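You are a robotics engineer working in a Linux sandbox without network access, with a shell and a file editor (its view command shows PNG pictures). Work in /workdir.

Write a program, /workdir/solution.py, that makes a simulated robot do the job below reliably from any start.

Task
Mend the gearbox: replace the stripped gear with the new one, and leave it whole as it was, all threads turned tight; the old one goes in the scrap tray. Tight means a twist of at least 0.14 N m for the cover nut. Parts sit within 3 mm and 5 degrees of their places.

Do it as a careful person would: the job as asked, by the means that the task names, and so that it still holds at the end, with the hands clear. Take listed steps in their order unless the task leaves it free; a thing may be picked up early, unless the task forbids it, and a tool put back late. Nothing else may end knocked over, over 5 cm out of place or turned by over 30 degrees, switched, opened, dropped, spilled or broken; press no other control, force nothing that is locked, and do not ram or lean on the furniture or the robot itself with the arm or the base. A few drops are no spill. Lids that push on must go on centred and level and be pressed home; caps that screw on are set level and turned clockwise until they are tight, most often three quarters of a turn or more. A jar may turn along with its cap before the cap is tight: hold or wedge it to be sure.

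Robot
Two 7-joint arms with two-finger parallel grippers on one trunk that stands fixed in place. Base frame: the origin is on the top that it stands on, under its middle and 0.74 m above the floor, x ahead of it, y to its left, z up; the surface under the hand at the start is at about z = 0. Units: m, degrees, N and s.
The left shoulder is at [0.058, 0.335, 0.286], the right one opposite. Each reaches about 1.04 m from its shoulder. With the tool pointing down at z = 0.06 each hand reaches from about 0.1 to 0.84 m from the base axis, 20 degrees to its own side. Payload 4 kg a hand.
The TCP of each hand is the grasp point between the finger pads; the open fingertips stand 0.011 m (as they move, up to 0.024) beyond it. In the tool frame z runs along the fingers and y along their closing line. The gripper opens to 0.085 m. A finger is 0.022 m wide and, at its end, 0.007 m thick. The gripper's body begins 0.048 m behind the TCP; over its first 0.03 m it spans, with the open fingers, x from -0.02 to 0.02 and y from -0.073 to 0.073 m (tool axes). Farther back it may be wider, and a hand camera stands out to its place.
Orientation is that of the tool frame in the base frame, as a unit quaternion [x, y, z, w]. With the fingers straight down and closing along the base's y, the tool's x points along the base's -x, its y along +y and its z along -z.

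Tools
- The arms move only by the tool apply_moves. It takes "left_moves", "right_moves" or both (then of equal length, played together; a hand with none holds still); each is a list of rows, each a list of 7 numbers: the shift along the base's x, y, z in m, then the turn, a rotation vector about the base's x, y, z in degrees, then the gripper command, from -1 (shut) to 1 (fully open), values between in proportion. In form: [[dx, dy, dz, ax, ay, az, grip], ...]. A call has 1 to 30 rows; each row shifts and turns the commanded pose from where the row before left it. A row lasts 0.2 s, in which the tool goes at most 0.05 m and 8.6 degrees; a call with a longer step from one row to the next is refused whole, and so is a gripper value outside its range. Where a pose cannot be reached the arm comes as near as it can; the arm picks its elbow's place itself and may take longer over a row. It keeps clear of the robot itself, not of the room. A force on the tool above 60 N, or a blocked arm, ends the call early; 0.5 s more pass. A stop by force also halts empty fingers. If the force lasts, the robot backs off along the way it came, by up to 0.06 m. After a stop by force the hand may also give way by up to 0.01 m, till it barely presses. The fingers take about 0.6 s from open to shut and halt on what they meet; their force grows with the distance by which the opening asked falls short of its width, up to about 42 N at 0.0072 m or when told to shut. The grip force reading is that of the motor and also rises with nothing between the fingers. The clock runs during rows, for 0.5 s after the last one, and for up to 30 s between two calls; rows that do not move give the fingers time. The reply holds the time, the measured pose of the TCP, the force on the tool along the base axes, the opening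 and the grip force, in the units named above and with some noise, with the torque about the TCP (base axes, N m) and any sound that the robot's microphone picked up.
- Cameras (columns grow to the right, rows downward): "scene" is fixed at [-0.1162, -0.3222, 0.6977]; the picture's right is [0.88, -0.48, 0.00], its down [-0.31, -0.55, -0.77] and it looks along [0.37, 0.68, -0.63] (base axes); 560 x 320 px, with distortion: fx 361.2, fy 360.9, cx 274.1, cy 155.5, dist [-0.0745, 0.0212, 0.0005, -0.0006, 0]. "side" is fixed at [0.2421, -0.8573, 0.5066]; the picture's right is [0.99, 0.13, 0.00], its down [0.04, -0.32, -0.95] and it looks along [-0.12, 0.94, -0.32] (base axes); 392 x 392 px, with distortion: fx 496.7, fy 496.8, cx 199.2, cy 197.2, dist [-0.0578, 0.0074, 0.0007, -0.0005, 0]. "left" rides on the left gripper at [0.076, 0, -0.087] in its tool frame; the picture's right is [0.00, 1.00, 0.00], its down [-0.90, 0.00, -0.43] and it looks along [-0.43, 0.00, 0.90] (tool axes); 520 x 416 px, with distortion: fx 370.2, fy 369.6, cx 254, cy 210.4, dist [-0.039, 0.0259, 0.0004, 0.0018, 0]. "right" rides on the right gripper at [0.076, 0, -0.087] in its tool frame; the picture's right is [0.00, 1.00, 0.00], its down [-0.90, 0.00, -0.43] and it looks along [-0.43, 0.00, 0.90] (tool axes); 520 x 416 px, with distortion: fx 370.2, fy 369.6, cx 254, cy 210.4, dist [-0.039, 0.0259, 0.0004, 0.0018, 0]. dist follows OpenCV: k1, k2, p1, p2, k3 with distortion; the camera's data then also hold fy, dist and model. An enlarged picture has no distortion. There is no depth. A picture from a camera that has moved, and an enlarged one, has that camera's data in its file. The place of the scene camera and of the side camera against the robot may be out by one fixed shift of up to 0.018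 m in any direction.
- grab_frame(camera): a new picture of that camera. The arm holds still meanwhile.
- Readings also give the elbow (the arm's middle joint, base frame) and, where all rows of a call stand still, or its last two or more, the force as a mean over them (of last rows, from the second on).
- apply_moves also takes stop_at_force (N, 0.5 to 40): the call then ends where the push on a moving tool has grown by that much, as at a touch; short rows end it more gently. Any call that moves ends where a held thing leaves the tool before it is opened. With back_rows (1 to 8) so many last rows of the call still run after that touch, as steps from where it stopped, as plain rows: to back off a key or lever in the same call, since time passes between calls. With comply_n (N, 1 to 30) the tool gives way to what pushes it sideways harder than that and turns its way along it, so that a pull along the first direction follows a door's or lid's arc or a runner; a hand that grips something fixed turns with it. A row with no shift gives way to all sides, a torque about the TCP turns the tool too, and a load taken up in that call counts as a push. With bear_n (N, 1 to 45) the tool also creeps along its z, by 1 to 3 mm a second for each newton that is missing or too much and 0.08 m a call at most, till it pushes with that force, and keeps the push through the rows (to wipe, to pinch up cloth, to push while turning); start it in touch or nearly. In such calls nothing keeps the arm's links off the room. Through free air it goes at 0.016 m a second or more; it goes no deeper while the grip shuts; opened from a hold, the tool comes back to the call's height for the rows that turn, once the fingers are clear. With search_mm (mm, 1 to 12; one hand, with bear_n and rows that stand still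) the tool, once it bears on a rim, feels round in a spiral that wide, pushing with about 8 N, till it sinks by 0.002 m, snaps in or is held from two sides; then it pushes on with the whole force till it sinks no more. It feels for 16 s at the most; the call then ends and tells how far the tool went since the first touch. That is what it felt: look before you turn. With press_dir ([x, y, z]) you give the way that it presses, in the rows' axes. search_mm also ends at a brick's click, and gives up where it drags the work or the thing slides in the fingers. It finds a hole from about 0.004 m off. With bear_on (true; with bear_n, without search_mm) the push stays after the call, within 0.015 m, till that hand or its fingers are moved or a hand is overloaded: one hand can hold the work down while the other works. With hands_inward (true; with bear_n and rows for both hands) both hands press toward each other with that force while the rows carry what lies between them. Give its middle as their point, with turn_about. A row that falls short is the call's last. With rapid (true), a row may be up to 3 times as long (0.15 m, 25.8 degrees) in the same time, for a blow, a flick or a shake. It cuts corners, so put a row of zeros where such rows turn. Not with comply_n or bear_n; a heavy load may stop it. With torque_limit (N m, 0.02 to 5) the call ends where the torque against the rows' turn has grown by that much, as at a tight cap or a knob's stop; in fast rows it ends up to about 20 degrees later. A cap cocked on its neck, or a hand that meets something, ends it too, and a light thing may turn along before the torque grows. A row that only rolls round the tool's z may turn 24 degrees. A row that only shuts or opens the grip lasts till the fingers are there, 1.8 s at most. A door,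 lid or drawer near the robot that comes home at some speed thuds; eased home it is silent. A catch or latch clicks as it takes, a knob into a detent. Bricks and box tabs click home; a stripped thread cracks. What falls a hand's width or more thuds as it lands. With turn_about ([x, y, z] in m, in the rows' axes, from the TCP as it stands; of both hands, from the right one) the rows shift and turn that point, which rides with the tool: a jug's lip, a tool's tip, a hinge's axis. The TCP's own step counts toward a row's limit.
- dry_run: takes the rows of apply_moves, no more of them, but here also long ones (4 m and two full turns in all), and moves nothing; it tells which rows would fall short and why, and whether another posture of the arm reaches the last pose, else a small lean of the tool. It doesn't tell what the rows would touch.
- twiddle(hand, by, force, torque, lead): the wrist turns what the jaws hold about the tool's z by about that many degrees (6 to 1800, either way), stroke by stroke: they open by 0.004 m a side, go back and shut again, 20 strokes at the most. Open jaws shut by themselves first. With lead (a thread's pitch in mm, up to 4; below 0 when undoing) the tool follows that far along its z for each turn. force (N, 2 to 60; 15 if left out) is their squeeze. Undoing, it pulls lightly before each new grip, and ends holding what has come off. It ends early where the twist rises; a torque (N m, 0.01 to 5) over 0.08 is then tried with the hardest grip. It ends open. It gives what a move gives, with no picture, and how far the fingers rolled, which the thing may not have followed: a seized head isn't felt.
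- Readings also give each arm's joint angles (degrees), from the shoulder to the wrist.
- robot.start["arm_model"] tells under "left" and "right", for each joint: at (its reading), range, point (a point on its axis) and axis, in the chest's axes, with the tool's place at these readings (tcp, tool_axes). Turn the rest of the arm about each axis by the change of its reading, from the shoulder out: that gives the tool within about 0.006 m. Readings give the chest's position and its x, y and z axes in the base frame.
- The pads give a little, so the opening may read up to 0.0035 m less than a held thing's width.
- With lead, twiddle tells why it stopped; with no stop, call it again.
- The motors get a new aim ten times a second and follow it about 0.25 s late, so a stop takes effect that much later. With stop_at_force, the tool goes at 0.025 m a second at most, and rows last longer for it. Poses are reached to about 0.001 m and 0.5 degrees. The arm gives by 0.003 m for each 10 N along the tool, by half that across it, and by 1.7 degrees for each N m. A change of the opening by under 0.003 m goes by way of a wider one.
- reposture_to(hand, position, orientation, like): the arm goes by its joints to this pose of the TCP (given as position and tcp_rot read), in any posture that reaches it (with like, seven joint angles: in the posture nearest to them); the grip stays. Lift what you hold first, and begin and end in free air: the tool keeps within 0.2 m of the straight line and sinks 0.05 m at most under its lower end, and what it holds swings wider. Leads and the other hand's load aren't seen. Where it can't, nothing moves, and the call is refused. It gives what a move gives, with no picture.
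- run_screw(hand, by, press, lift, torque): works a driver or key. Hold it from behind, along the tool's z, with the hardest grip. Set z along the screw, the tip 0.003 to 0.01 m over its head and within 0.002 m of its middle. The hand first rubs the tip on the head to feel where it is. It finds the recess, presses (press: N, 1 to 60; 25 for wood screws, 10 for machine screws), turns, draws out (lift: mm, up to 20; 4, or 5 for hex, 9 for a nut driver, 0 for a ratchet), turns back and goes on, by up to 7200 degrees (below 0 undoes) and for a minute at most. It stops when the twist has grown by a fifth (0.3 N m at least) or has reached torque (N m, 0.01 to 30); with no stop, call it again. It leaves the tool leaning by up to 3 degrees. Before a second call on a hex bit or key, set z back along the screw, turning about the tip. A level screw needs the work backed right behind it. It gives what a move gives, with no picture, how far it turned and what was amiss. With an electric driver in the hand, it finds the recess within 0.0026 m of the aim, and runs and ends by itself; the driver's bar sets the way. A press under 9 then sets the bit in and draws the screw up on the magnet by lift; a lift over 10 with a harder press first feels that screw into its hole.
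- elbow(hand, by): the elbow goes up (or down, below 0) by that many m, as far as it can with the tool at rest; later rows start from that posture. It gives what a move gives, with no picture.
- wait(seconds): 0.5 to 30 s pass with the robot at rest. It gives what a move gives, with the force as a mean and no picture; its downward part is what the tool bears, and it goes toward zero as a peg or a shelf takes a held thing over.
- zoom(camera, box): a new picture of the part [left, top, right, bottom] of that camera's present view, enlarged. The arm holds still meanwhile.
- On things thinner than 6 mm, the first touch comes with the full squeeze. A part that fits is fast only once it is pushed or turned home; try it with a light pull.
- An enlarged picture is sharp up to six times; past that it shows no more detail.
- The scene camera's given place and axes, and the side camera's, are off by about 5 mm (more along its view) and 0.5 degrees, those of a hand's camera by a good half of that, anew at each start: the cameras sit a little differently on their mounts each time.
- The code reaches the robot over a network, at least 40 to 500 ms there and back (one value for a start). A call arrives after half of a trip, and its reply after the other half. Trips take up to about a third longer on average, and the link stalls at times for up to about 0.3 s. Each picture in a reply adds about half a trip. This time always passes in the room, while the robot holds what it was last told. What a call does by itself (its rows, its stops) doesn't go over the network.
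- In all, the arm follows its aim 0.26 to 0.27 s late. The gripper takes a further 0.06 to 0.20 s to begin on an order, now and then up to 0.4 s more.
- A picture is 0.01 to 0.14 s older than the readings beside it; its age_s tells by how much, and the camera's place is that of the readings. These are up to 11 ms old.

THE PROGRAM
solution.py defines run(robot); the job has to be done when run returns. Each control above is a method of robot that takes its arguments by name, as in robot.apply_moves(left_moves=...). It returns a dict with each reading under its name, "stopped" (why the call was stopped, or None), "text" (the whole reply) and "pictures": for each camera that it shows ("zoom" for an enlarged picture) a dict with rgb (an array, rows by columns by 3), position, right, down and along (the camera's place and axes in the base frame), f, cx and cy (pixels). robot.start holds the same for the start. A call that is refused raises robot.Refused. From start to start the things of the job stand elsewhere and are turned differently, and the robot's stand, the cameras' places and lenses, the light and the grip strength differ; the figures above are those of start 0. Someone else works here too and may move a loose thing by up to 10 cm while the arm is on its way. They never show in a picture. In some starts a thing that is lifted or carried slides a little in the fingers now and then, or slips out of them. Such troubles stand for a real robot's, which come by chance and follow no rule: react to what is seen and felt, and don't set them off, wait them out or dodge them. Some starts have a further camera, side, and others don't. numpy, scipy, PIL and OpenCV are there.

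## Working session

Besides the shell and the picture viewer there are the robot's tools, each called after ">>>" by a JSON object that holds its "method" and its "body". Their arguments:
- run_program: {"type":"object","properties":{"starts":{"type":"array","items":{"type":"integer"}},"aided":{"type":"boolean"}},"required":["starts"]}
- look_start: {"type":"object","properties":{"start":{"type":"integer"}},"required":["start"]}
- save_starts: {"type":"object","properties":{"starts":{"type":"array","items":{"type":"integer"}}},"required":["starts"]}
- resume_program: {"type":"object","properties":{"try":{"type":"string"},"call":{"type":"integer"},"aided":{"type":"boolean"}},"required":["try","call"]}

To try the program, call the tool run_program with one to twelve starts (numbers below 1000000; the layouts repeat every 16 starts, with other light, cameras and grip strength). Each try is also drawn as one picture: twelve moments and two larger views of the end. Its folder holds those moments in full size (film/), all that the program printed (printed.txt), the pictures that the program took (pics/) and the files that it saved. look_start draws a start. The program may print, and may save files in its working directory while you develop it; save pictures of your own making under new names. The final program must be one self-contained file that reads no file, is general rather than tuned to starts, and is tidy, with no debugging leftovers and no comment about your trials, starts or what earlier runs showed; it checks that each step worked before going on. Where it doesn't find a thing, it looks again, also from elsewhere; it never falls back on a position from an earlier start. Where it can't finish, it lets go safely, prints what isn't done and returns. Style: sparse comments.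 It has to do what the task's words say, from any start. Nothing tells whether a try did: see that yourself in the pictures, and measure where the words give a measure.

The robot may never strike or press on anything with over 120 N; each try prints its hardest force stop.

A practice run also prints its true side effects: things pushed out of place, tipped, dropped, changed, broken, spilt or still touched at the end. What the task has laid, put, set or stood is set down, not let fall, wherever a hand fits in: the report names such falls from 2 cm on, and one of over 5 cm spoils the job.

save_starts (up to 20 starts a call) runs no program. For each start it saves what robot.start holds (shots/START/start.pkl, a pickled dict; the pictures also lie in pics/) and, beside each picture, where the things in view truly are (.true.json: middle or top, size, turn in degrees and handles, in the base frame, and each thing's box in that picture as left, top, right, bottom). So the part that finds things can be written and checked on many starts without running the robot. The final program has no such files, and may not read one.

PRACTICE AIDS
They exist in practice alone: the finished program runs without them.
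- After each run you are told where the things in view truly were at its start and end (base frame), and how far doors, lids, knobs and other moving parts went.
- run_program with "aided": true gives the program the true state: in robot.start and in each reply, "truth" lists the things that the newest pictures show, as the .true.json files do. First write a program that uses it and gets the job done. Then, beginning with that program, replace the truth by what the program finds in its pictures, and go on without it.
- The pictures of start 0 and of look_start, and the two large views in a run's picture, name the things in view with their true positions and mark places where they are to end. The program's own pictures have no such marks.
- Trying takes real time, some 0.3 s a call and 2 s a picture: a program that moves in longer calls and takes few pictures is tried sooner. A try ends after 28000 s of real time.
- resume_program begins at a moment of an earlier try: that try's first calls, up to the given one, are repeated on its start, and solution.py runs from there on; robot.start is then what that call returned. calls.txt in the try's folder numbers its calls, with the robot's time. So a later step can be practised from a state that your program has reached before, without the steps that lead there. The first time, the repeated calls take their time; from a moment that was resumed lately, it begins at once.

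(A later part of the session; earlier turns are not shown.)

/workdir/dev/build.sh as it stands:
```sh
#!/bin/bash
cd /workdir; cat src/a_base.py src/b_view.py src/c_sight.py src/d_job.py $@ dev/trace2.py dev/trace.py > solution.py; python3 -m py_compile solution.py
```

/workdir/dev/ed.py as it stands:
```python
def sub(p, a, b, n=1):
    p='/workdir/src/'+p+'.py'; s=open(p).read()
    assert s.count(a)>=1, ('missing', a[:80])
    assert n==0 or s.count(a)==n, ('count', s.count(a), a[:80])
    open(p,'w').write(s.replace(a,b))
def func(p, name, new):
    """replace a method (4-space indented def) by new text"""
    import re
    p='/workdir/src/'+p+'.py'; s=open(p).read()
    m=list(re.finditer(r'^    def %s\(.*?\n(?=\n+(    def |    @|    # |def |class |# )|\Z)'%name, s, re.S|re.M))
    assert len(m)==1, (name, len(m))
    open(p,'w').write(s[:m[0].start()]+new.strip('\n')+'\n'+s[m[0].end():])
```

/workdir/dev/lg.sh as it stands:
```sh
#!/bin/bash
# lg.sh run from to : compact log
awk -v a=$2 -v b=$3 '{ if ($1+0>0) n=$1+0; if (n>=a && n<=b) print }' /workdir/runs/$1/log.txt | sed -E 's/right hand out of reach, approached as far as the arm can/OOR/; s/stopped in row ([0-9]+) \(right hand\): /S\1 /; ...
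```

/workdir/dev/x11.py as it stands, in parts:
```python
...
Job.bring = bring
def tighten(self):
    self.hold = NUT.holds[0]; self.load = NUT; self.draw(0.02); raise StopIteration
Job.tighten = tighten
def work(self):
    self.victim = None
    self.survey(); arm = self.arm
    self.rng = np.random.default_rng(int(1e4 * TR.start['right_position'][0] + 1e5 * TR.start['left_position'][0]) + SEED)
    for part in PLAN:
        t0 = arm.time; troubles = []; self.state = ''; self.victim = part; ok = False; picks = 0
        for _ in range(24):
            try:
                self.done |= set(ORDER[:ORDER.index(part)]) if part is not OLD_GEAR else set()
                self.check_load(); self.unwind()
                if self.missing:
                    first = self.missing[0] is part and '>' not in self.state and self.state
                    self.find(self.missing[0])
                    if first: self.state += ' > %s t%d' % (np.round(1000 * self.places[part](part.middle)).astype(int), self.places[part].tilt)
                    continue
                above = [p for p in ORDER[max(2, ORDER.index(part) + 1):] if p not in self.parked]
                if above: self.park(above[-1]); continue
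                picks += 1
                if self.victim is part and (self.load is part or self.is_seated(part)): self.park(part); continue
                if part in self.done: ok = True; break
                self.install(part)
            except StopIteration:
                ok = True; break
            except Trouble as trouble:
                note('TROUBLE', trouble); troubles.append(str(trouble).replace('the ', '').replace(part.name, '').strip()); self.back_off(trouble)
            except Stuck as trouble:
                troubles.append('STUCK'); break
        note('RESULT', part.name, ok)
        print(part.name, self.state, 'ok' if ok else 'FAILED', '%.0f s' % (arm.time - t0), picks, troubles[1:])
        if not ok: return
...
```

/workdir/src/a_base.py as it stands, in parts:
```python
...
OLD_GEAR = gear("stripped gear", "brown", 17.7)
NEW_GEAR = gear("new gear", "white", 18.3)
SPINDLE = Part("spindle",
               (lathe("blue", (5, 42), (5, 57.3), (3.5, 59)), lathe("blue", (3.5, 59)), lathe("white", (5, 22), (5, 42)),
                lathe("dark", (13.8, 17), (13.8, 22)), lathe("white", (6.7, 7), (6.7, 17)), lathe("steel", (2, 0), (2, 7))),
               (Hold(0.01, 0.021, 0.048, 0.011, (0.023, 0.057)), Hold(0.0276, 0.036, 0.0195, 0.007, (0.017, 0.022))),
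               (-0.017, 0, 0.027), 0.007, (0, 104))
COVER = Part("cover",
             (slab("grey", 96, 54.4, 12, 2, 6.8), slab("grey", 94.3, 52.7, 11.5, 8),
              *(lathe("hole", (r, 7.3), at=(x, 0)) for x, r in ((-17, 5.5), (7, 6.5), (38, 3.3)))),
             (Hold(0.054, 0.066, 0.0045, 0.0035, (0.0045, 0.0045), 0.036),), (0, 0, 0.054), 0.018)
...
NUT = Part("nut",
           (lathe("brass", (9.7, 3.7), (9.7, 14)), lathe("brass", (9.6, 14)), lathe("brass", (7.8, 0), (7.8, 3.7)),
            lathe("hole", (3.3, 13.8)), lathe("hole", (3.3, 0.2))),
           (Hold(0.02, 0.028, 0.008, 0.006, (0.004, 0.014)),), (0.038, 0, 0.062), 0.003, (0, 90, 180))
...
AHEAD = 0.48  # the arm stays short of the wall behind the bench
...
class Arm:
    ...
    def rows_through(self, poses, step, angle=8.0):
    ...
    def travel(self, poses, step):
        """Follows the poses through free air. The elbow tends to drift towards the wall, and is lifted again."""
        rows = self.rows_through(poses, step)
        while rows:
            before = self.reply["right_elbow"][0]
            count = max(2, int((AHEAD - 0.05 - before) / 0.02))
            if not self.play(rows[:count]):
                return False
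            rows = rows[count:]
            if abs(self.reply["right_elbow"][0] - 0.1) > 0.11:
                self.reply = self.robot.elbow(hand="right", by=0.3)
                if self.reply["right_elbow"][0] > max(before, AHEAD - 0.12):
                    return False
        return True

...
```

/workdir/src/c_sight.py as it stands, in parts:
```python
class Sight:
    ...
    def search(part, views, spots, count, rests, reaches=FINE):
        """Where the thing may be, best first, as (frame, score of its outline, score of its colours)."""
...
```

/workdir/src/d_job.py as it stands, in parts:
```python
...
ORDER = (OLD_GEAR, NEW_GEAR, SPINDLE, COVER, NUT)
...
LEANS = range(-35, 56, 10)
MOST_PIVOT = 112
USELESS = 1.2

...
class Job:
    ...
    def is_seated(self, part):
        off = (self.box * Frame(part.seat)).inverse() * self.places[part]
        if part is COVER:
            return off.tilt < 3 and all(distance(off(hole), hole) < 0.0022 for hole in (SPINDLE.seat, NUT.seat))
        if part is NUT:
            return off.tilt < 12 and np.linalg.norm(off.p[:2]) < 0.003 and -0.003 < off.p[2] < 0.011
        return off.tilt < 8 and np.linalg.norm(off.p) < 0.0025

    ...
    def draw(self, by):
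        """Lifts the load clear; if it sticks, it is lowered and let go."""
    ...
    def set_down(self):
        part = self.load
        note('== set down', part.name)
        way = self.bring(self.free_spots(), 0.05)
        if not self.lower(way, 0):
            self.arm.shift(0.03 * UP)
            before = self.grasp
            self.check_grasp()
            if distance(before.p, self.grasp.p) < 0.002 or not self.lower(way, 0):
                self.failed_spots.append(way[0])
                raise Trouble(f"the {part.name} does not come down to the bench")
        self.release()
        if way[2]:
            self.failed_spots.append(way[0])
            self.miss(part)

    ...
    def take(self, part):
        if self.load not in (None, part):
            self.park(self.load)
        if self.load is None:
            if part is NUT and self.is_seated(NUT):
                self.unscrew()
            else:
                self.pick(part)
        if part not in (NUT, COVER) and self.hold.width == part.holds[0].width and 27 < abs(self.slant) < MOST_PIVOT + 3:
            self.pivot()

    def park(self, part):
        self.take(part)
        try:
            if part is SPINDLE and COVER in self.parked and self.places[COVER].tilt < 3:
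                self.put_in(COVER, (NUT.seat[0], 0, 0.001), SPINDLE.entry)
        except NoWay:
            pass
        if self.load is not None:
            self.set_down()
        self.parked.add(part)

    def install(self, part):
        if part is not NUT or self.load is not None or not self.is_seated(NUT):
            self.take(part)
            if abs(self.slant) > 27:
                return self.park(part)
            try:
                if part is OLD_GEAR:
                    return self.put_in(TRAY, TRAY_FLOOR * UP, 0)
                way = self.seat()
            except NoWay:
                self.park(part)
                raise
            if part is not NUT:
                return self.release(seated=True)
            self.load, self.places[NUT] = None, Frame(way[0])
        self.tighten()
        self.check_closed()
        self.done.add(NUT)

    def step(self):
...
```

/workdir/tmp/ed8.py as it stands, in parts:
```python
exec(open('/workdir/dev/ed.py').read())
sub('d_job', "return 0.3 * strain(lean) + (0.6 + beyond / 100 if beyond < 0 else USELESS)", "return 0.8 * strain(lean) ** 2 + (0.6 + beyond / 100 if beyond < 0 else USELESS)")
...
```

```bash
cd /workdir && sed -n '/== pivot/,$p' runs/065_start128/log.txt | grep -v "pic pivot\|dry ok" | sed -E 's/ E\[[^]]*\]//; s/stopped in row.*/STOP/' | cut -c1-160 | head -50;  grep "^# ==" runs/065_start128/log.txt
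```

```text
# == pivot -98.8536
85 app11 t572.7 [153.8 135.1 129.0] y-210.6 l1.3 F[0.0, 0.5, 0.6] M[0.01, -0.04, -0.05] w10.0 g40  spind[170, 125, 113] y-103 t99 
86 elb t575.1 [153.8 135.4 129.3] y-210.7 l1.2 F[-0.3, 0.2, -0.4] M[0.01, 0.0, 0.01] w10.0 g40 by=0.3 spind[170, 126, 113] y-103 t99 right hand out of reach, ap
87 app2 t576.2 [188.5 118.7 139.0] y-210.7 l0.1 F[0.2, 0.4, 0.3] M[-0.04, -0.03, -0.01] w10.0 g39  spind[205, 109, 123] y-106 t98 
88 rep t579.0 [188.6 119.2 139.2] y-210.7 l0.1 F[0.7, -0.7, -0.4] M[0.0, -0.01, 0.01] w10.0 g40  
90 app12 t582.3 [90.1 189.6 97.7] y-193.0 l-21.7 F[-0.4, 0.0, -0.5] M[0.01, -0.01, 0.02] w10.0 g39  spind[101, 187, 76] y-129 t76 
91 elb t584.5 [90.2 189.7 97.6] y-193.0 l-21.6 F[0.0, 0.0, -0.3] M[-0.03, -0.01, 0.02] w10.0 g40 by=0.3 spind[101, 187, 76] y-128 t76 right hand out of reach, a
92 app3 t585.8 [90.6 189.5 97.3] y-180.0 l-38.4 F[0.1, 0.8, -0.3] M[0.0, 0.02, 0.0] w10.0 g40  spind[95, 189, 73] y-135 t60 
93 elb t587.0 [90.6 189.4 97.5] y-180.1 l-38.2 F[0.2, 0.1, -0.4] M[0.04, 0.01, 0.02] w10.0 g40 by=0.3 right hand out of reach, approached as far as the arm can:
94 app7 t589.0 [90.0 189.4 64.4] y-180.0 l-38.0 F[-0.2, 0.7, 0.1] M[-0.01, 0.0, -0.01] w10.0 g40 stop=4 spind[95, 189, 40] y-135 t60 
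95 app6 t591.1 [103.8 189.6 65.0] y-180.0 l-38.0 F[-0.3, -0.3, -0.3] M[-0.01, -0.01, -0.02] w10.0 g40 stop=1.5 spind[109, 190, 41] y-135 t60 STOP
96 app1 t592.5 [103.8 189.6 65.0] y-180.0 l-38.0 F[-0.6, 0.5, 0.0] M[0.02, 0.04, -0.01] w10.0 g14  
97 app17 t596.6 [118.0 191.2 92.1] y-180.1 l0.2 F[-2.7, -0.9, -0.7] M[-0.05, 0.12, -0.02] w9.6 g15 stop=22 spind[124, 191, 63] y-146 t14 
98 app1 t597.5 [118.1 191.3 92.2] y-180.0 l0.1 F[-3.2, -1.4, -0.4] M[-0.04, 0.14, 0.02] w9.6 g40  
99 app4 t599.0 [105.1 190.9 92.3] y-180.1 l0.2 F[-0.3, 0.9, -0.1] M[0.04, 0.01, -0.01] w9.6 g40  spind[111, 191, 64] y-146 t14 
101 app14 t603.7 [229.1 198.9 121.7] y-180.0 l0.0 F[0.7, -0.2, 0.2] M[0.03, 0.01, 0.0] w9.6 g40  spind[235, 199, 93] y-146 t15 
102 app7 t605.8 [229.5 201.5 92.0] y-180.0 l-0.3 F[-0.3, -0.6, -0.1] M[0.01, -0.01, 0.03] w9.6 g39 stop=4 spind[235, 201, 63] y-146 t15 
103 pic held spindle
# held spindle 0.41 err [-5.4, 0.4, -8.2] t0/15 change [0.0, 0.0, 0.0]
104 app30 t611.7 [230.4 200.7 57.8] y-180.0 l-0.3 F[0.9, 0.0, 0.2] M[0.01, 0.01, 0.01] w9.6 g40 stop=2 spind[236, 201, 29] y-146 t15 STOP
105 pic askew
# askew spindle 0.63 err [0.2, -0.5, -0.3] t13/15
106 app2 t613.5 [230.4 201.1 78.0] y-179.9 l-0.3 F[-0.1, 0.6, -0.6] M[0.02, 0.04, -0.02] w9.6 g40  spind[236, 201, 49] y-146 t15 
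# == seat spindle
108 app8 t616.1 [148.3 166.7 128.3] y-149.9 l13.2 F[0.8, 1.0, 0.8] M[0.0, 0.0, 0.0] w9.6 g40  spind[159, 173, 102] y-117 t1 
109 pic held spindle
# held spindle 0.61 err [0.0, -0.2, -1.9] t0/2 change [-0.0, -0.1, 2.3]
110 app7 t618.6 [148.9 165.8 95.5] y-150.0 l13.0 F[0.2, 0.1, -0.3] M[0.0, 0.0, -0.01] w9.6 g40 stop=4 spind[160, 172, 69] y-117 t2 
111 app1 t619.5 [148.3 167.4 96.2] y-149.9 l13.0 F[-0.1, 0.3, -0.8] M[-0.01, -0.03, 0.02] w9.6 g40  spind[159, 173, 69] y-117 t2 
112 app1 t620.4 [150.1 167.5 96.1] y-150.0 l13.0 F[1.1, 0.1, 0.1] M[0.03, 0.0, -0.01] w9.6 g40  spind[161, 174, 69] y-117 t2 
113 app1 t621.3 [149.2 166.5 95.5] y-149.9 l13.0 F[-0.2, -0.8, 0.4] M[0.0, 0.01, 0.03] w9.6 g40  spind[160, 173, 69] y-117 t2 
114 app1 t622.2 [149.2 166.6 95.5] y-149.9 l13.0 F[0.0, -0.2, -0.6] M[0.02, 0.01, -0.02] w9.6 g40  
115 app7 t624.1 [149.4 167.4 88.7] y-150.0 l13.0 F[-0.8, 0.9, 0.1] M[0.02, 0.0, -0.02] w9.6 g39 stop=3 spind[160, 173, 62] y-117 t2 STOP
116 app12 t627.2 [149.5 167.4 88.5] y-150.0 l13.1 F[0.7, -1.1, 5.8] M[-0.08, -0.03, -0.02] w9.6 g39 bear=5,comp=1.5,pres=[0, 0, -1] spind[160, 174, 62] y-117 t1
# short 2.6879
117 app1 t628.9 [149.5 167.4 88.6] y-150.0 l13.0 F[0.3, -0.6, 0.3] M[-0.04, 0.03, -0.04] w20.8 g0  spind[160, 173, 57] y-118 t0 strip[160, 197, 46] y-90 t0 
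118 app3 t630.3 [149.2 167.2 115.7] y-150.0 l13.1 F[-0.5, 0.9, -0.1] M[-0.01, -0.01, -0.01] w20.8 g0  
119 pic look spindle
# look spindle 0.63 err [0.1, -0.4, -0.5] t0/0
120 app6 t632.5 [149.0 165.9 221.4] y-150.0 l13.1 F[0.0, -0.2, -0.8] M[0.01, 0.02, -0.01] w20.8 g0  
121 app1 t633.8 [149.6 166.0 220.9] y-150.0 l12.8 F[0.5, 0.4, -0.9] M[0.01, 0.0, 0.02] w85.0 g0  
# == find spindle
# == pick spindle
# == put in cover
# == set down spindle
# == find spindle
# == pick spindle
# == pivot -98.8536
# == seat spindle
```

```bash
cd /workdir && python3 - <<'EOF'
import re
for l in open('runs/061_start129/log.txt'):
    m=re.search(r'E\[(-?\d+), (-?\d+), (-?\d+)\]',l)
    if m and (int(m[2])<-45 or int(m[1])>36 or int(m[1])<-15): print(l[:150].strip())
EOF
grep -n "TROUBLE\|RESULT" runs/061_start129/log.txt; n=$(grep -n "hand was stopped" runs/061_start129/log.txt | head -1 | cut -d: -f1); sed -n "$((n-14)),$((n+8))p" runs/061_start129/log.txt | cut -c1-230
```

```text
279 app16 t408.7 [90.4 85.3 84.7] y-30.4 l47.7 F[0.8, -1.0, -0.4] M[0.03, 0.03, -0.03] w19.9 g42  E[43, -25, 47] nut[76, 93, 74] y70 t8 forme[213, -19
280 app8 t410.9 [89.5 85.3 120.6] y-30.1 l47.4 F[0.4, 0.1, -0.3] M[0.0, -0.01, 0.02] w19.9 g42 stop=10 E[42, -26, 50] nut[76, 93, 109] y70 t8 hardest
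283 app2 t412.9 [105.9 90.9 115.6] y-30.0 l47.6 F[-0.3, -0.7, -0.3] M[-0.06, -0.01, 0.01] w19.9 g42  E[43, -27, 48] nut[92, 99, 104] y70 t8 hardest pr
108:# TROUBLE the nut has slipped out
183:# RESULT nut True
190:# TROUBLE the nut has slipped out
225:# TROUBLE the nut is not where it was
336:# TROUBLE the hand was stopped on its way
392:# TROUBLE the nut has slipped out
451:# RESULT nut True
516:# TROUBLE the spindle has slipped out
586:# RESULT spindle True
606:# TROUBLE the spindle has slipped out
770:# TROUBLE the spindle has slipped out
879:# TROUBLE the spindle has slipped out
1330:# RESULT spindle False
269 app9 t394.3 [169.7 36.8 81.8] y-29.1 l-34.9 F[0.9, 0.9, 0.4] M[-0.01, 0.0, 0.02] w28.5 g0  E[9, -4, 59] 
270 app7 t396.4 [170.5 36.7 50.4] y-29.1 l-34.9 F[-0.5, 0.2, 0.3] M[0.02, -0.01, 0.01] w28.5 g0 stop=4 E[9, -2, 57] 
271 pic look nut
# look nut 0.78 err [-0.3, -0.0, -0.3] t90/90
272 app1 t397.3 [169.7 36.5 51.3] y-29.8 l-34.9 F[0.2, 0.6, -1.3] M[0.02, -0.01, 0.0] w28.5 g0  E[9, -3, 57] 
273 app7 t399.3 [184.7 28.0 27.0] y-29.6 l-34.9 F[-0.2, -0.4, 0.2] M[0.01, 0.01, 0.01] w28.5 g0 stop=4 E[9, -1, 56] 
274 app1 t400.5 [184.5 28.2 27.2] y-29.6 l-34.9 F[-0.1, 0.6, 0.0] M[0.02, 0.03, -0.01] w19.9 g42  E[9, -1, 56] nut[193, 24, 10] y60 t90 
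275 pic held nut
# held nut 0.74 err [-0.3, -0.2, -0.3] t90/90 change [-0.0, 0.2, 0.0]
276 app2 t401.7 [184.5 28.1 31.5] y-29.6 l-34.9 F[0.3, 0.4, -0.6] M[0.0, -0.04, -0.01] w19.9 g42 stop=10 E[9, -2, 57] nut[193, 24, 14] y60 t90 
277 app2 t402.8 [184.5 28.3 37.2] y-29.6 l-34.9 F[-0.3, -0.3, -0.9] M[0.0, 0.04, 0.04] w19.9 g42 stop=5 E[9, -2, 57] nut[192, 24, 20] y60 t90 
# == set down nut
278 dry ok
279 app16 t408.7 [90.4 85.3 84.7] y-30.4 l47.7 F[0.8, -1.0, -0.4] M[0.03, 0.03, -0.03] w19.9 g42  E[43, -25, 47] nut[76, 93, 74] y70 t8 forme[213, -192, 20] y-88 t0 the right upper arm leant on something, up to 192 N | hardest pre
# TROUBLE the hand was stopped on its way
280 app8 t410.9 [89.5 85.3 120.6] y-30.1 l47.4 F[0.4, 0.1, -0.3] M[0.0, -0.01, 0.02] w19.9 g42 stop=10 E[42, -26, 50] nut[76, 93, 109] y70 t8 hardest press of base, trunk or arm so far: 191 N | stops so far: 1
281 pic held nut
# held nut 0.79 err [-0.3, 0.2, -2.2] t7/8 change [-0.1, -0.3, 2.3]
# == set down nut
282 dry ok
283 app2 t412.9 [105.9 90.9 115.6] y-30.0 l47.6 F[-0.3, -0.7, -0.3] M[-0.06, -0.01, 0.01] w19.9 g42  E[43, -27, 48] nut[92, 99, 104] y70 t8 hardest press of base, trunk or arm so far: 191 N | stops so far: 1
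284 elb t416.7 [105.5 90.6 115.9] y-30.0 l47.6 F[0.6, -0.4, 0.6] M[-0.02, -0.01, 0.01] w19.9 g42 by=0.3 E[24, -14, 61] right hand out of reach, approached as far as the arm can: row 1 | hardest press of base, trunk or arm so far: 
285 app9 t419.1 [148.1 57.0 94.9] y-30.2 l50.1 F[0.1, 0.1, 0.4] M[-0.01, 0.03, 0.03] w19.9 g42  E[29, -15, 59] nut[134, 65, 84] y70 t5 forme[37, -192, 20] y-92 t0 hardest press of base, trunk or arm so far: 191 N | stops so far: 1
```

```bash
cd /workdir && n=$(grep -n "nut sticks" runs/061_start135/log.txt | head -1 | cut -d: -f1); sed -n "$((n-22)),$((n+75))p" runs/061_start135/log.txt | grep -v "dry ok\| pic \|velocity" | sed -E 's/ E\[[^]]*\]//; s/stopped in row.*/STOP/' | cut -c1-160
```

```text
# inspect nut 0.51 err [1.8, 1.0, -1.2] t64/0 
# == pick nut
227 app1 t314.7 [211.6 254.2 87.2] y-0.1 l25.2 F[0.2, 0.7, -0.7] M[0.01, -0.03, -0.01] w28.5 g0  
229 app9 t317.2 [149.8 225.7 118.1] y28.4 l-19.4 F[-0.2, -0.9, 0.4] M[0.03, 0.01, -0.02] w28.5 g0  
230 app1 t318.1 [141.2 221.5 117.8] y31.7 l-24.7 F[0.0, -0.1, -0.1] M[0.0, -0.01, 0.0] w28.5 g0  
# look nut 0.61 err [1.5, 1.9, 0.2] t64/0
232 app1 t319.1 [140.9 220.1 118.9] y36.7 l-25.2 F[-0.1, 0.2, 0.6] M[0.02, -0.02, -0.02] w28.5 g0  
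233 app7 t321.1 [153.9 225.8 93.2] y36.6 l-24.6 F[-0.2, -0.1, -0.2] M[0.0, 0.02, 0.0] w28.5 g0 stop=4 
234 app1 t321.9 [153.1 224.7 92.5] y36.6 l-24.8 F[-0.8, 0.1, 0.4] M[0.0, 0.01, 0.03] w28.5 g0  
235 app1 t322.7 [153.2 224.7 92.4] y36.6 l-24.6 F[-0.6, -0.3, 0.6] M[0.01, -0.01, 0.01] w28.5 g0  
236 app1 t323.5 [153.9 225.7 92.3] y36.6 l-24.6 F[-1.8, -0.1, 0.2] M[0.0, -0.03, -0.01] w28.5 g0  
237 app1 t324.6 [154.1 225.3 92.3] y36.6 l-24.6 F[1.1, -1.1, 0.0] M[-0.01, 0.04, -0.01] w20.6 g29  nut[160, 228, 75] y43 t0 
# held nut 0.67 err [0.8, -0.2, 0.2] t64/0 change [1.2, 0.0, 0.0]
239 app10 t326.0 [154.1 225.3 92.3] y36.5 l-24.7 F[0.9, -2.1, -0.7] M[0.06, 0.08, -0.02] w20.6 g29 stop=10 STOP
240 app5 t327.6 [154.2 225.2 92.3] y36.5 l-24.6 F[-1.4, 0.9, 0.3] M[0.07, 0.01, -0.01] w20.6 g29 comp=1 
241 app10 t328.8 [154.2 225.2 92.5] y36.8 l-24.3 F[-0.5, 1.1, -0.5] M[0.12, 0.08, 0.04] w20.6 g29 stop=15,comp=2 nut[160, 228, 75] y44 t0 STOP
242 app5 t330.5 [154.2 225.2 92.5] y36.8 l-24.3 F[-0.6, -0.7, -0.3] M[0.13, 0.08, 0.05] w20.6 g29 comp=1 
243 app1 t331.3 [154.2 225.2 92.5] y36.8 l-24.3 F[-0.7, 0.0, 0.1] M[0.12, 0.16, 0.0] w20.6 g29 stop=3 
244 app1 t333.4 [154.2 225.2 92.5] y36.7 l-24.4 F[0.4, -0.6, -0.3] M[0.03, -0.02, -0.04] w28.2 g0  
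# TROUBLE the nut sticks
245 app1 t334.4 [154.2 225.2 92.5] y36.7 l-24.4 F[-0.1, -0.3, -1.2] M[-0.02, -0.01, -0.02] w36.2 g0  
246 app8 t336.6 [153.2 224.7 127.4] y36.7 l-24.4 F[-0.3, 0.2, -0.2] M[-0.04, 0.0, -0.01] w36.2 g0 stop=10 
# == find nut
247 app1 t338.0 [153.0 224.8 127.6] y36.7 l-24.4 F[-0.9, 0.0, 0.6] M[0.0, -0.01, -0.01] w85.0 g0  
249 app8 t340.4 [196.3 231.8 210.2] y0.2 l0.0 F[-0.2, -0.5, -0.3] M[-0.02, -0.03, 0.0] w85.0 g0  
# lying 0.00 None
252 app13 t344.3 [166.8 201.8 209.9] y-90.2 l0.1 F[-0.7, 0.7, 0.0] M[0.0, 0.01, 0.02] w85.0 g0  forme[213, -192, 20] y-88 t0 
# lying 0.00 None
255 app13 t348.1 [134.6 231.6 210.0] y-180.0 l-0.1 F[0.0, 0.1, 1.0] M[0.04, 0.0, 0.02] w85.0 g0  
# lying 0.00 None
# guesses [('0.71 0.51', 'err [0.4, -0.8, 0.8] t5/0'), ('0.71 0.50', 'err [0.3, -0.8, 0.9] t6/0'), ('0.50 0.34', 'err [172.2, 85.4, -27.9] t6/0'), ('0.51 0.33',
258 app3 t352.6 [131.3 226.2 174.0] y-179.8 l-0.1 F[-0.2, -0.6, 0.1] M[0.03, 0.02, 0.02] w85.0 g0  forme[125, -192, 20] y-90 t0 
259 elb t354.5 [131.2 226.3 174.3] y-179.9 l-0.1 F[-0.2, -0.2, 0.2] M[0.01, -0.01, 0.01] w85.0 g0 by=0.3 right hand out of reach, approached as far as the arm c
261 wai t355.7 [131.1 226.2 174.0] y-179.9 l-0.1 F[0.0, 0.2, 0.3] M[0.02, -0.01, -0.01] w85.0 g0 seco=0.5 
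263 wai t357.9 [131.1 226.2 174.0] y-179.9 l-0.1 F[-0.5, -0.2, 0.1] M[-0.02, -0.01, -0.03] w85.0 g0 seco=1.5 
# watch 0.00 None
266 app2 t359.4 [130.0 227.2 176.4] y-179.8 l-0.1 F[0.3, 0.2, -0.2] M[0.01, 0.02, 0.0] w85.0 g0  
269 app13 t362.8 [161.2 197.9 178.0] y-90.2 l0.0 F[0.3, 0.3, -0.4] M[0.02, -0.01, 0.01] w85.0 g0  forme[37, -192, 20] y-92 t0 
272 app14 t366.5 [160.7 232.9 176.9] y-192.1 l0.1 F[-0.5, 0.1, -0.4] M[-0.03, 0.0, 0.03] w85.0 g0  
273 app10 t369.1 [160.8 258.1 175.8] y-270.3 l0.1 F[0.1, -0.6, -0.5] M[0.01, 0.01, -0.01] w85.0 g0  
# inspect nut 0.84 err [0.5, -0.4, 3.0] t0/0 
275 app5 t372.2 [161.5 257.0 195.1] y-270.2 l-0.0 F[-0.2, -0.4, 0.5] M[0.01, -0.02, 0.01] w85.0 g0 stop=10 
# RESULT nut True
# == set down nut
277 app16 t377.3 [238.0 52.4 76.0] y-180.3 l39.3 F[-0.4, 0.3, 1.1] M[-0.01, 0.01, 0.01] w85.0 g0  coil [384, -360, 133] y-90 t0 
278 elb t379.1 [238.0 52.5 76.1] y-180.2 l39.2 F[-0.2, 0.3, 0.0] M[-0.02, -0.01, 0.03] w85.0 g0 by=0.3 right hand out of reach, approached as far as the arm can
# held nut 0.08 err [90.4, -175.5, -12.6] t0/0 change [-0.0, -0.0, 0.0]
280 app10 t381.9 [238.4 49.1 29.1] y-180.1 l39.3 F[0.2, 0.8, -0.9] M[0.01, 0.0, 0.01] w85.0 g0 stop=4 
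281 app1 t382.8 [237.6 49.7 29.9] y-180.2 l39.2 F[0.4, 0.0, -0.1] M[0.02, -0.05, 0.02] w85.0 g0  
282 app4 t384.2 [236.1 49.8 23.2] y-180.2 l39.2 F[0.3, -0.6, 1.2] M[-0.01, 0.01, 0.02] w85.0 g0 stop=3 
# short -3.398
283 app1 t385.6 [235.9 50.5 25.4] y-179.9 l39.3 F[-1.1, 0.4, 5.4] M[-0.07, -0.02, 0.01] w28.9 g1  
284 app3 t386.8 [237.1 49.4 53.6] y-179.9 l39.2 F[-0.9, -0.8, 0.8] M[-0.02, 0.01, -0.04] w28.5 g0  
# look nut 0.08 err [91.2, -173.8, -64.0] t0/0
# == find nut
286 app1 t388.4 [237.1 49.6 53.5] y-179.9 l39.2 F[0.0, 0.6, -0.2] M[0.02, 0.03, -0.01] w85.1 g0  
288 app6 t390.5 [217.9 50.3 210.8] y-179.7 l0.2 F[0.0, 0.2, -1.1] M[-0.04, 0.0, 0.02] w85.1 g0  
289 elb t392.2 [218.5 50.1 210.8] y-179.8 l-0.0 F[-0.7, 0.8, -1.2] M[0.02, 0.03, -0.02] w85.1 g0 by=0.3 right hand out of reach, approached as far as the arm ca
# lying 0.56 err [-41.4, 50.2, -68.0] t180/0
292 app10 t395.9 [132.3 274.6 107.7] y-180.3 l-25.1 F[0.2, 0.7, 0.6] M[0.03, 0.01, 0.0] w85.1 g0  
293 elb t397.6 [132.3 274.9 108.1] y-180.3 l-25.0 F[0.8, 0.8, 0.4] M[0.01, -0.01, 0.0] w85.1 g0 by=0.3 right hand out of reach, approached as far as the arm can
295 wai t398.8 [132.4 274.8 107.8] y-180.4 l-25.1 F[0.0, -0.7, 0.3] M[0.0, 0.02, 0.02] w85.1 g0 seco=0.5 
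297 wai t401.1 [132.5 274.8 107.9] y-180.4 l-25.0 F[-0.4, -0.4, 0.0] M[0.02, -0.05, 0.02] w85.1 g0 seco=1.5 
# watch 0.00 None
```

```bash
cd /workdir && cat > dev/u14.py <<'EOF'
import glob,numpy as np
from scipy.spatial.transform import Rotation
D=[]
for f in sorted(glob.glob('runs/0[4-6]*/joints.txt')):
    prev=None
    for l in open(f):
        n,name,j,e,p,q,rows=eval(l); lean=np.degrees(np.arccos(min(1,-Rotation.from_quat(q).as_matrix()[2,2])))
        if prev and rows and len(rows)>=2: D.append(((e[0]-prev[0][0])/len(rows),len(rows),prev[0][0],e[0],max(lean,prev[1]),f[5:17],n))
        prev=e,lean
for lo,hi in ((0,10),(10,27),(27,99)):
    d=[x for x in D if lo<=x[4]<hi]; print(lo,hi,len(d))
    for x in sorted(d,key=lambda x:-x[0])[:5]+sorted(d,key=lambda x:-x[3])[:5]: print('   %.3f n%d %.2f>%.2f l%.0f %s %d'%x)
EOF
python3 dev/u14.py; grep -n "strip\[16[12]" runs/061_start124/log.txt | head -3 | cut -c1-250
```

```text
0 10 13225
   0.024 n5 0.03>0.14 l1 050_start92/ 239
   0.016 n13 -0.00>0.21 l0 065_start128 70
   0.016 n6 -0.01>0.09 l6 061_start129 1052
   0.015 n4 0.05>0.11 l0 050_start86/ 226
   0.015 n5 0.15>0.22 l0 061_start127 489
   0.012 n12 0.19>0.34 l5 061_start124 749
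   0.000 n16 0.30>0.31 l0 047_start69/ 632
   0.010 n11 0.20>0.31 l5 061_start128 718
   0.002 n11 0.28>0.31 l0 047_start69/ 629
   -0.000 n10 0.31>0.31 l0 047_start69/ 634
10 27 1485
   0.037 n7 0.07>0.33 l25 051_start83/ 182
   0.037 n7 0.08>0.34 l25 051_start83/ 545
   0.036 n7 0.09>0.34 l25 051_start83/ 668
   0.036 n7 0.08>0.33 l25 051_start83/ 305
   0.029 n4 0.05>0.17 l15 061_start124 901
   0.022 n17 0.00>0.38 l25 054_start66/ 373
   0.022 n17 -0.01>0.37 l25 054_start66/ 303
   0.022 n17 -0.01>0.37 l25 054_start66/ 444
   0.024 n9 0.13>0.35 l25 052_start66/ 649
   0.023 n10 0.13>0.35 l25 052_start66/ 841
27 99 445
   0.057 n4 0.20>0.43 l41 047_start86/ 380
   0.040 n7 0.00>0.28 l35 061_start124 230
   0.037 n8 0.05>0.34 l35 047_start82/ 322
   0.034 n7 0.17>0.40 l55 047_start86/ 386
   0.030 n6 0.04>0.22 l39 061_start135 288
   0.003 n6 0.42>0.44 l35 047_start84/ 546
   0.057 n4 0.20>0.43 l41 047_start86/ 380
   0.006 n2 0.42>0.43 l43 047_start86/ 384
   0.021 n16 0.09>0.43 l48 061_start129 279
   0.000 n2 0.43>0.43 l35 047_start84/ 551
325:275 app6 t435.0 [158.5 227.7 109.0] y-225.3 l0.3 F[0.3, -0.4, -0.3] M[-0.01, 0.02, -0.04] w20.2 g42  E[8, -3, 58] spind[163, 173, 57] y-91 t5 cover[162, 190, 58] y-87 t0 nut[155, 231, 82] y-117 t0 strip[161, 197, 46] y-89 t1 
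```

```bash
cd /workdir && dev/lg.sh 061_start124 150 280 400 | grep -v "dry ok\| pic \|velocity\| wai \|elb" | sed -E 's/ E\[[^]]*\]//; s/ M\[[^]]*\]//; s/forme\[[^]]*\] y-?[0-9]+ t0//g' | cut -c1-170 | grep -v "w8[45]\." | tail -75
```

```text
188 app1 t317.6 [53.7 137.5 29.1] y-239.5 l5.0 F[0.7, -0.2, -0.5] w27.9 g0  
189 app1 t318.6 [53.1 136.6 27.7] y-239.5 l5.0 F[0.5, 0.5, 0.3] w27.9 g0  
190 app1 t319.6 [51.9 137.5 26.9] y-239.5 l5.0 F[0.6, -0.7, -0.1] w27.9 g0  
191 app1 t320.6 [52.0 137.6 26.9] y-239.5 l5.0 F[-0.8, 0.1, 0.2] w27.9 g0  
192 app1 t322.0 [52.2 138.0 28.2] y-239.6 l5.2 F[-0.4, -1.2, 1.6] w20.1 g42  nut[54, 135, 10] y31 t90 
# held nut 0.74 err [-0.5, 0.4, -0.3] t90/90 change [-0.3, 0.1, 0.0]
194 app2 t323.6 [52.8 137.7 32.5] y-239.6 l5.2 F[0.6, -0.2, -0.3] w20.1 g42 stop=10 nut[54, 135, 14] y31 t90 
195 app2 t324.9 [52.6 137.8 37.9] y-239.6 l5.0 F[-0.1, -0.3, 0.1] w20.1 g42 stop=5 nut[54, 135, 20] y31 t90 
# == set down nut
197 app21 t331.6 [89.9 102.6 83.4] y-100.3 l5.4 F[0.0, -0.9, 0.0] w20.1 g41  nut[91, 106, 65] y169 t90 
198 app10 t334.4 [108.3 83.8 83.6] y-30.4 l5.3 F[-0.3, -0.5, -0.8] w20.1 g42  nut[105, 85, 65] y-121 t90 
200 app2 t337.7 [109.4 85.3 78.1] y-29.9 l5.3 F[-0.7, 0.6, -0.7] w20.1 g42 stop=4 nut[107, 87, 60] y-120 t90 
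# held nut 0.76 err [-0.1, -0.4, -0.4] t90/90 change [-0.1, -0.2, 0.0]
202 app10 t340.9 [108.4 84.8 31.2] y-30.0 l5.3 F[0.3, -0.4, -0.7] w20.1 g42 stop=4 nut[106, 87, 13] y-120 t90 
203 app4 t342.4 [108.0 85.3 28.2] y-29.9 l5.3 F[-0.2, -0.4, 0.1] w20.1 g42 stop=3 nut[105, 87, 10] y-120 t90 S4 force
# short 0.0574
204 app1 t343.8 [108.0 85.3 28.1] y-29.9 l5.3 F[-0.4, -0.2, 0.5] w28.4 g0  
205 app3 t345.2 [108.2 85.6 57.8] y-30.0 l5.3 F[0.5, -0.5, -0.5] w28.4 g0  
# look nut 0.79 err [0.2, -0.1, -0.3] t90/90
# == find nut
# lying 0.62 err [-0.1, -1.0, -0.3] t90/90
# watch 0.76 err [0.6, -0.7, -0.3] t90/90
# inspect nut 0.76 err [-0.0, -0.3, -0.3] t90/90 
# == pick nut
228 app1 t372.5 [83.1 106.4 109.1] y-224.8 l0.3 F[-0.5, -0.1, 0.7] w28.4 g0  
230 app7 t375.1 [127.5 73.7 80.7] y-209.5 l-35.1 F[0.4, 0.1, 0.7] w28.4 g0  
232 app6 t378.4 [126.8 74.3 51.9] y-210.1 l-35.1 F[-0.7, -0.4, 1.0] w28.4 g0 stop=4 
# look nut 0.73 err [-0.3, -0.3, -0.3] t90/90
234 app1 t379.8 [127.8 74.1 51.1] y-209.0 l-35.1 F[0.4, 0.4, -0.1] w28.4 g0  
235 app7 t381.9 [112.9 82.2 25.9] y-209.0 l-35.0 F[-0.3, 0.0, -0.5] w28.4 g0 stop=4 
236 app1 t382.9 [112.0 82.6 26.0] y-209.0 l-35.0 F[-0.2, -1.0, 0.4] w28.4 g0  
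237 app1 t384.1 [112.1 82.6 27.1] y-209.2 l-35.0 F[-0.1, -0.7, 0.4] w19.9 g42  
# held nut 0.52 err [-0.7, 0.0, -0.3] t90/90 change [-0.5, 0.1, 0.0]
239 app2 t385.7 [112.1 82.7 32.1] y-209.2 l-35.0 F[-0.1, -0.2, -0.2] w19.9 g41 stop=10 nut[105, 87, 15] y-120 t90 
240 app2 t387.0 [112.0 82.5 36.5] y-209.0 l-35.0 F[0.5, 0.5, 0.5] w19.9 g42 stop=5 nut[105, 87, 20] y-120 t90 
# == set down nut
242 app6 t389.8 [122.2 50.2 86.2] y-222.0 l-15.5 F[-0.4, 0.9, -0.3] w19.9 g42  nut[121, 51, 66] y-107 t77 
243 app12 t393.0 [159.7 -73.9 77.4] y-270.5 l55.2 F[0.3, -0.2, 0.1] w19.9 g42  nut[160, -92, 69] y-116 t7 coil [384, -360, 133] y-90 t0 
244 app1 t394.0 [159.5 -71.7 74.6] y-269.8 l55.1 F[0.2, 0.2, 0.8] w19.9 g42 stop=4 nut[160, -90, 66] y-115 t7 
# held nut 0.79 err [-0.6, 0.4, -0.4] t1/7 change [0.3, 0.1, 0.0]
246 app10 t397.2 [161.4 -71.3 25.6] y-269.8 l56.2 F[-0.5, 0.6, 0.9] w19.9 g42 stop=4 nut[162, -90, 18] y-115 t6 
247 app1 t398.2 [159.7 -71.4 27.2] y-269.8 l56.1 F[-0.4, 0.2, -0.4] w19.9 g42  nut[160, -90, 19] y-115 t6 
248 app1 t399.2 [161.2 -72.0 26.7] y-269.8 l56.2 F[-0.6, 0.6, 0.5] w19.9 g42  nut[161, -91, 19] y-115 t6 
249 app1 t400.2 [161.1 -71.9 26.8] y-269.8 l56.2 F[-0.4, -0.1, -0.3] w19.9 g42  
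250 app1 t401.1 [159.8 -72.3 26.2] y-269.8 l56.1 F[0.2, 0.1, -0.5] w19.9 g42  nut[160, -91, 18] y-115 t6 
251 app3 t402.8 [160.1 -72.4 22.6] y-269.8 l56.2 F[0.7, -0.1, 0.1] w19.9 g41 stop=3 nut[160, -91, 15] y-115 t6 S3 force
# short -0.8323
252 app1 t403.9 [160.0 -72.3 22.6] y-269.8 l56.1 F[-0.1, -0.5, 0.3] w27.5 g0  nut[160, -88, 7] y-117 t0 
253 app3 t405.3 [159.2 -72.7 52.1] y-269.8 l56.1 F[1.1, 0.1, 0.5] w27.5 g0  
# look nut 0.86 err [-0.7, 1.2, 7.0] t0/0
# == pick nut
256 app11 t409.8 [159.7 -86.2 79.0] y-225.2 l0.3 F[-0.2, -0.3, 0.5] w27.5 g0  
257 app4 t411.3 [159.3 -86.6 63.8] y-225.3 l0.2 F[-0.3, 0.1, -0.3] w27.5 g0 stop=4 
# look nut 0.76 err [2.4, -3.2, 7.0] t0/0
260 app3 t414.1 [161.9 -91.7 78.0] y-225.3 l0.1 F[0.3, -0.2, 1.1] w27.5 g0  
261 app3 t415.5 [162.0 -92.0 63.6] y-225.3 l0.2 F[0.4, 0.3, 0.3] w27.5 g0 stop=4 
# look nut 0.76 err [2.4, -3.6, 7.0] t0/0
263 app1 t416.9 [162.0 -91.9 63.9] y-225.3 l0.2 F[0.2, 0.2, 0.1] w27.5 g0  
264 app7 t419.0 [161.3 -91.7 33.6] y-225.3 l0.3 F[-0.1, 0.6, 0.9] w27.5 g0 stop=4 
265 app1 t420.0 [161.4 -91.5 33.6] y-225.3 l0.3 F[0.1, 0.0, 0.0] w27.5 g0  
266 app1 t421.0 [162.2 -91.9 32.0] y-225.3 l0.3 F[-0.1, 0.7, 0.0] w27.5 g0  
267 app1 t422.0 [162.3 -91.9 33.1] y-225.3 l0.3 F[-1.6, 0.0, -0.9] w27.5 g0  
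268 app1 t423.4 [162.3 -92.0 33.2] y-225.3 l0.3 F[0.2, -0.1, 0.8] w20.2 g42  nut[159, -89, 7] y-117 t1 
# held nut 0.58 err [3.6, -3.3, 7.0] t0/1 change [0.6, 0.0, 0.0]
270 app2 t424.9 [162.7 -91.6 37.8] y-225.3 l0.3 F[0.0, 0.3, -0.2] w20.2 g42 stop=10 nut[159, -88, 12] y-117 t1 
271 app2 t426.2 [161.8 -90.9 43.4] y-225.2 l0.3 F[0.0, 0.9, -0.5] w20.2 g42 stop=5 nut[159, -88, 17] y-117 t1 
# == seat nut
272 rep t428.8 [161.8 -90.9 43.3] y-225.3 l0.3 F[-0.3, 0.3, -1.0] w20.2 g41  
274 app15 t433.0 [159.2 128.1 117.6] y-225.2 l0.4 F[0.0, 0.0, -1.1] w20.2 g42  nut[156, 131, 90] y-117 t0 
275 app6 t435.0 [158.5 227.7 109.0] y-225.3 l0.3 F[0.3, -0.4, -0.3] w20.2 g42  spind[163, 173, 57] y-91 t5 cover[162, 190, 58] y-87 t0 nut[155, 231, 82] y-117 t0 strip[16
# held nut 0.62 err [3.6, -3.5, 5.2] t1/0 change [-0.1, 0.1, 2.6]
277 app2 t436.6 [160.6 226.9 104.3] y-225.3 l-0.3 F[-1.2, 0.4, 1.3] w20.2 g42 stop=4 nut[157, 230, 77] y-117 t0 
278 app1 t437.6 [160.3 227.3 104.3] y-225.3 l-0.1 F[-0.6, -1.6, 3.9] w20.2 g42  nut[157, 231, 77] y-117 t0 
279 app1 t438.6 [160.2 227.7 104.5] y-225.3 l-0.1 F[0.9, -1.9, 5.6] w20.2 g42  
280 app1 t439.5 [160.1 227.7 104.5] y-225.3 l-0.2 F[1.9, -1.2, 7.2] w20.2 g42  
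```

```bash
cd /workdir && cat > tmp/ed9.py <<'EOF'
exec(open('/workdir/dev/ed.py').read())
sub('d_job', '''        if way[2]:
            self.failed_spots.append(way[0])''', '''        if way[2] or self.places[part].p[2] > 0.001:
            self.failed_spots.append(way[0])''')
sub('d_job', "if part is SPINDLE and COVER in self.parked and", "if part is SPINDLE and abs(self.slant) <= UPRIGHT and COVER in self.parked and")
sub('d_job', "if abs(self.slant) > 27:", "if abs(self.slant) > UPRIGHT:")
sub('d_job', "and 27 < abs(self.slant)", "and UPRIGHT < abs(self.slant)")
sub('d_job', "MOST_PIVOT = 112\n", "UPRIGHT, MOST_PIVOT = 27, 112  # slants of a part in the fingers: fit to be put in, fit to be turned upright\n")
sub('a_base', '''        rows = self.rows_through(poses, step)
        while rows:
            before = self.reply["right_elbow"][0]
            count = max(2, int((AHEAD - 0.05 - before) / 0.02))
''', '''        rows = self.rows_through(poses, step)
        drift = 0.02 if np.abs(np.array([self.pose, *poses])[:, 4:]).max() < 10 else 0.05
        while rows:
            before = self.reply["right_elbow"][0]
            count = max(2, int((AHEAD - 0.07 - before) / drift))
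''')
EOF
python3 tmp/ed9.py
python3 - <<'EOF'
s=open('/workdir/dev/x11.py').read()
s=s.replace("""def tighten(self):
    self.hold = NUT.holds[0]; self.load = NUT; self.draw(0.02); raise StopIteration
""","""def tighten(self):
    if self.arm.width < 0.023: self.hold = NUT.holds[0]; self.load = NUT; self.draw(0.02)
    raise StopIteration
""")
s=s.replace("    for part in PLAN:","    for part in PLANS[self.rng.integers(len(PLANS))]:\n        if arm.time > LIMIT: break")
s=s.replace("for _ in range(24):","for _ in range(18):")
s=s.replace("""                self.done |= set(ORDER[:ORDER.index(part)]) if part is not OLD_GEAR else set()
""","""                if part is NEW_GEAR and OLD_GEAR not in self.done and not self.missing: self.step(); continue
                self.done |= set(ORDER[:ORDER.index(part)])
""")
s=s.replace("(self.load is part or self.is_seated(part))","(self.load is part or part in self.done or self.is_seated(part))")
open('/workdir/dev/x11.py','w').write(s)
EOF
cat > tmp/plan.py <<'EOF'
PLANS = [[NUT] * 8, [SPINDLE] * 6]; SEED = 2; LIMIT = 650
EOF
dev/build.sh dev/x11.py tmp/plan.py
```

```text
(no output)
```

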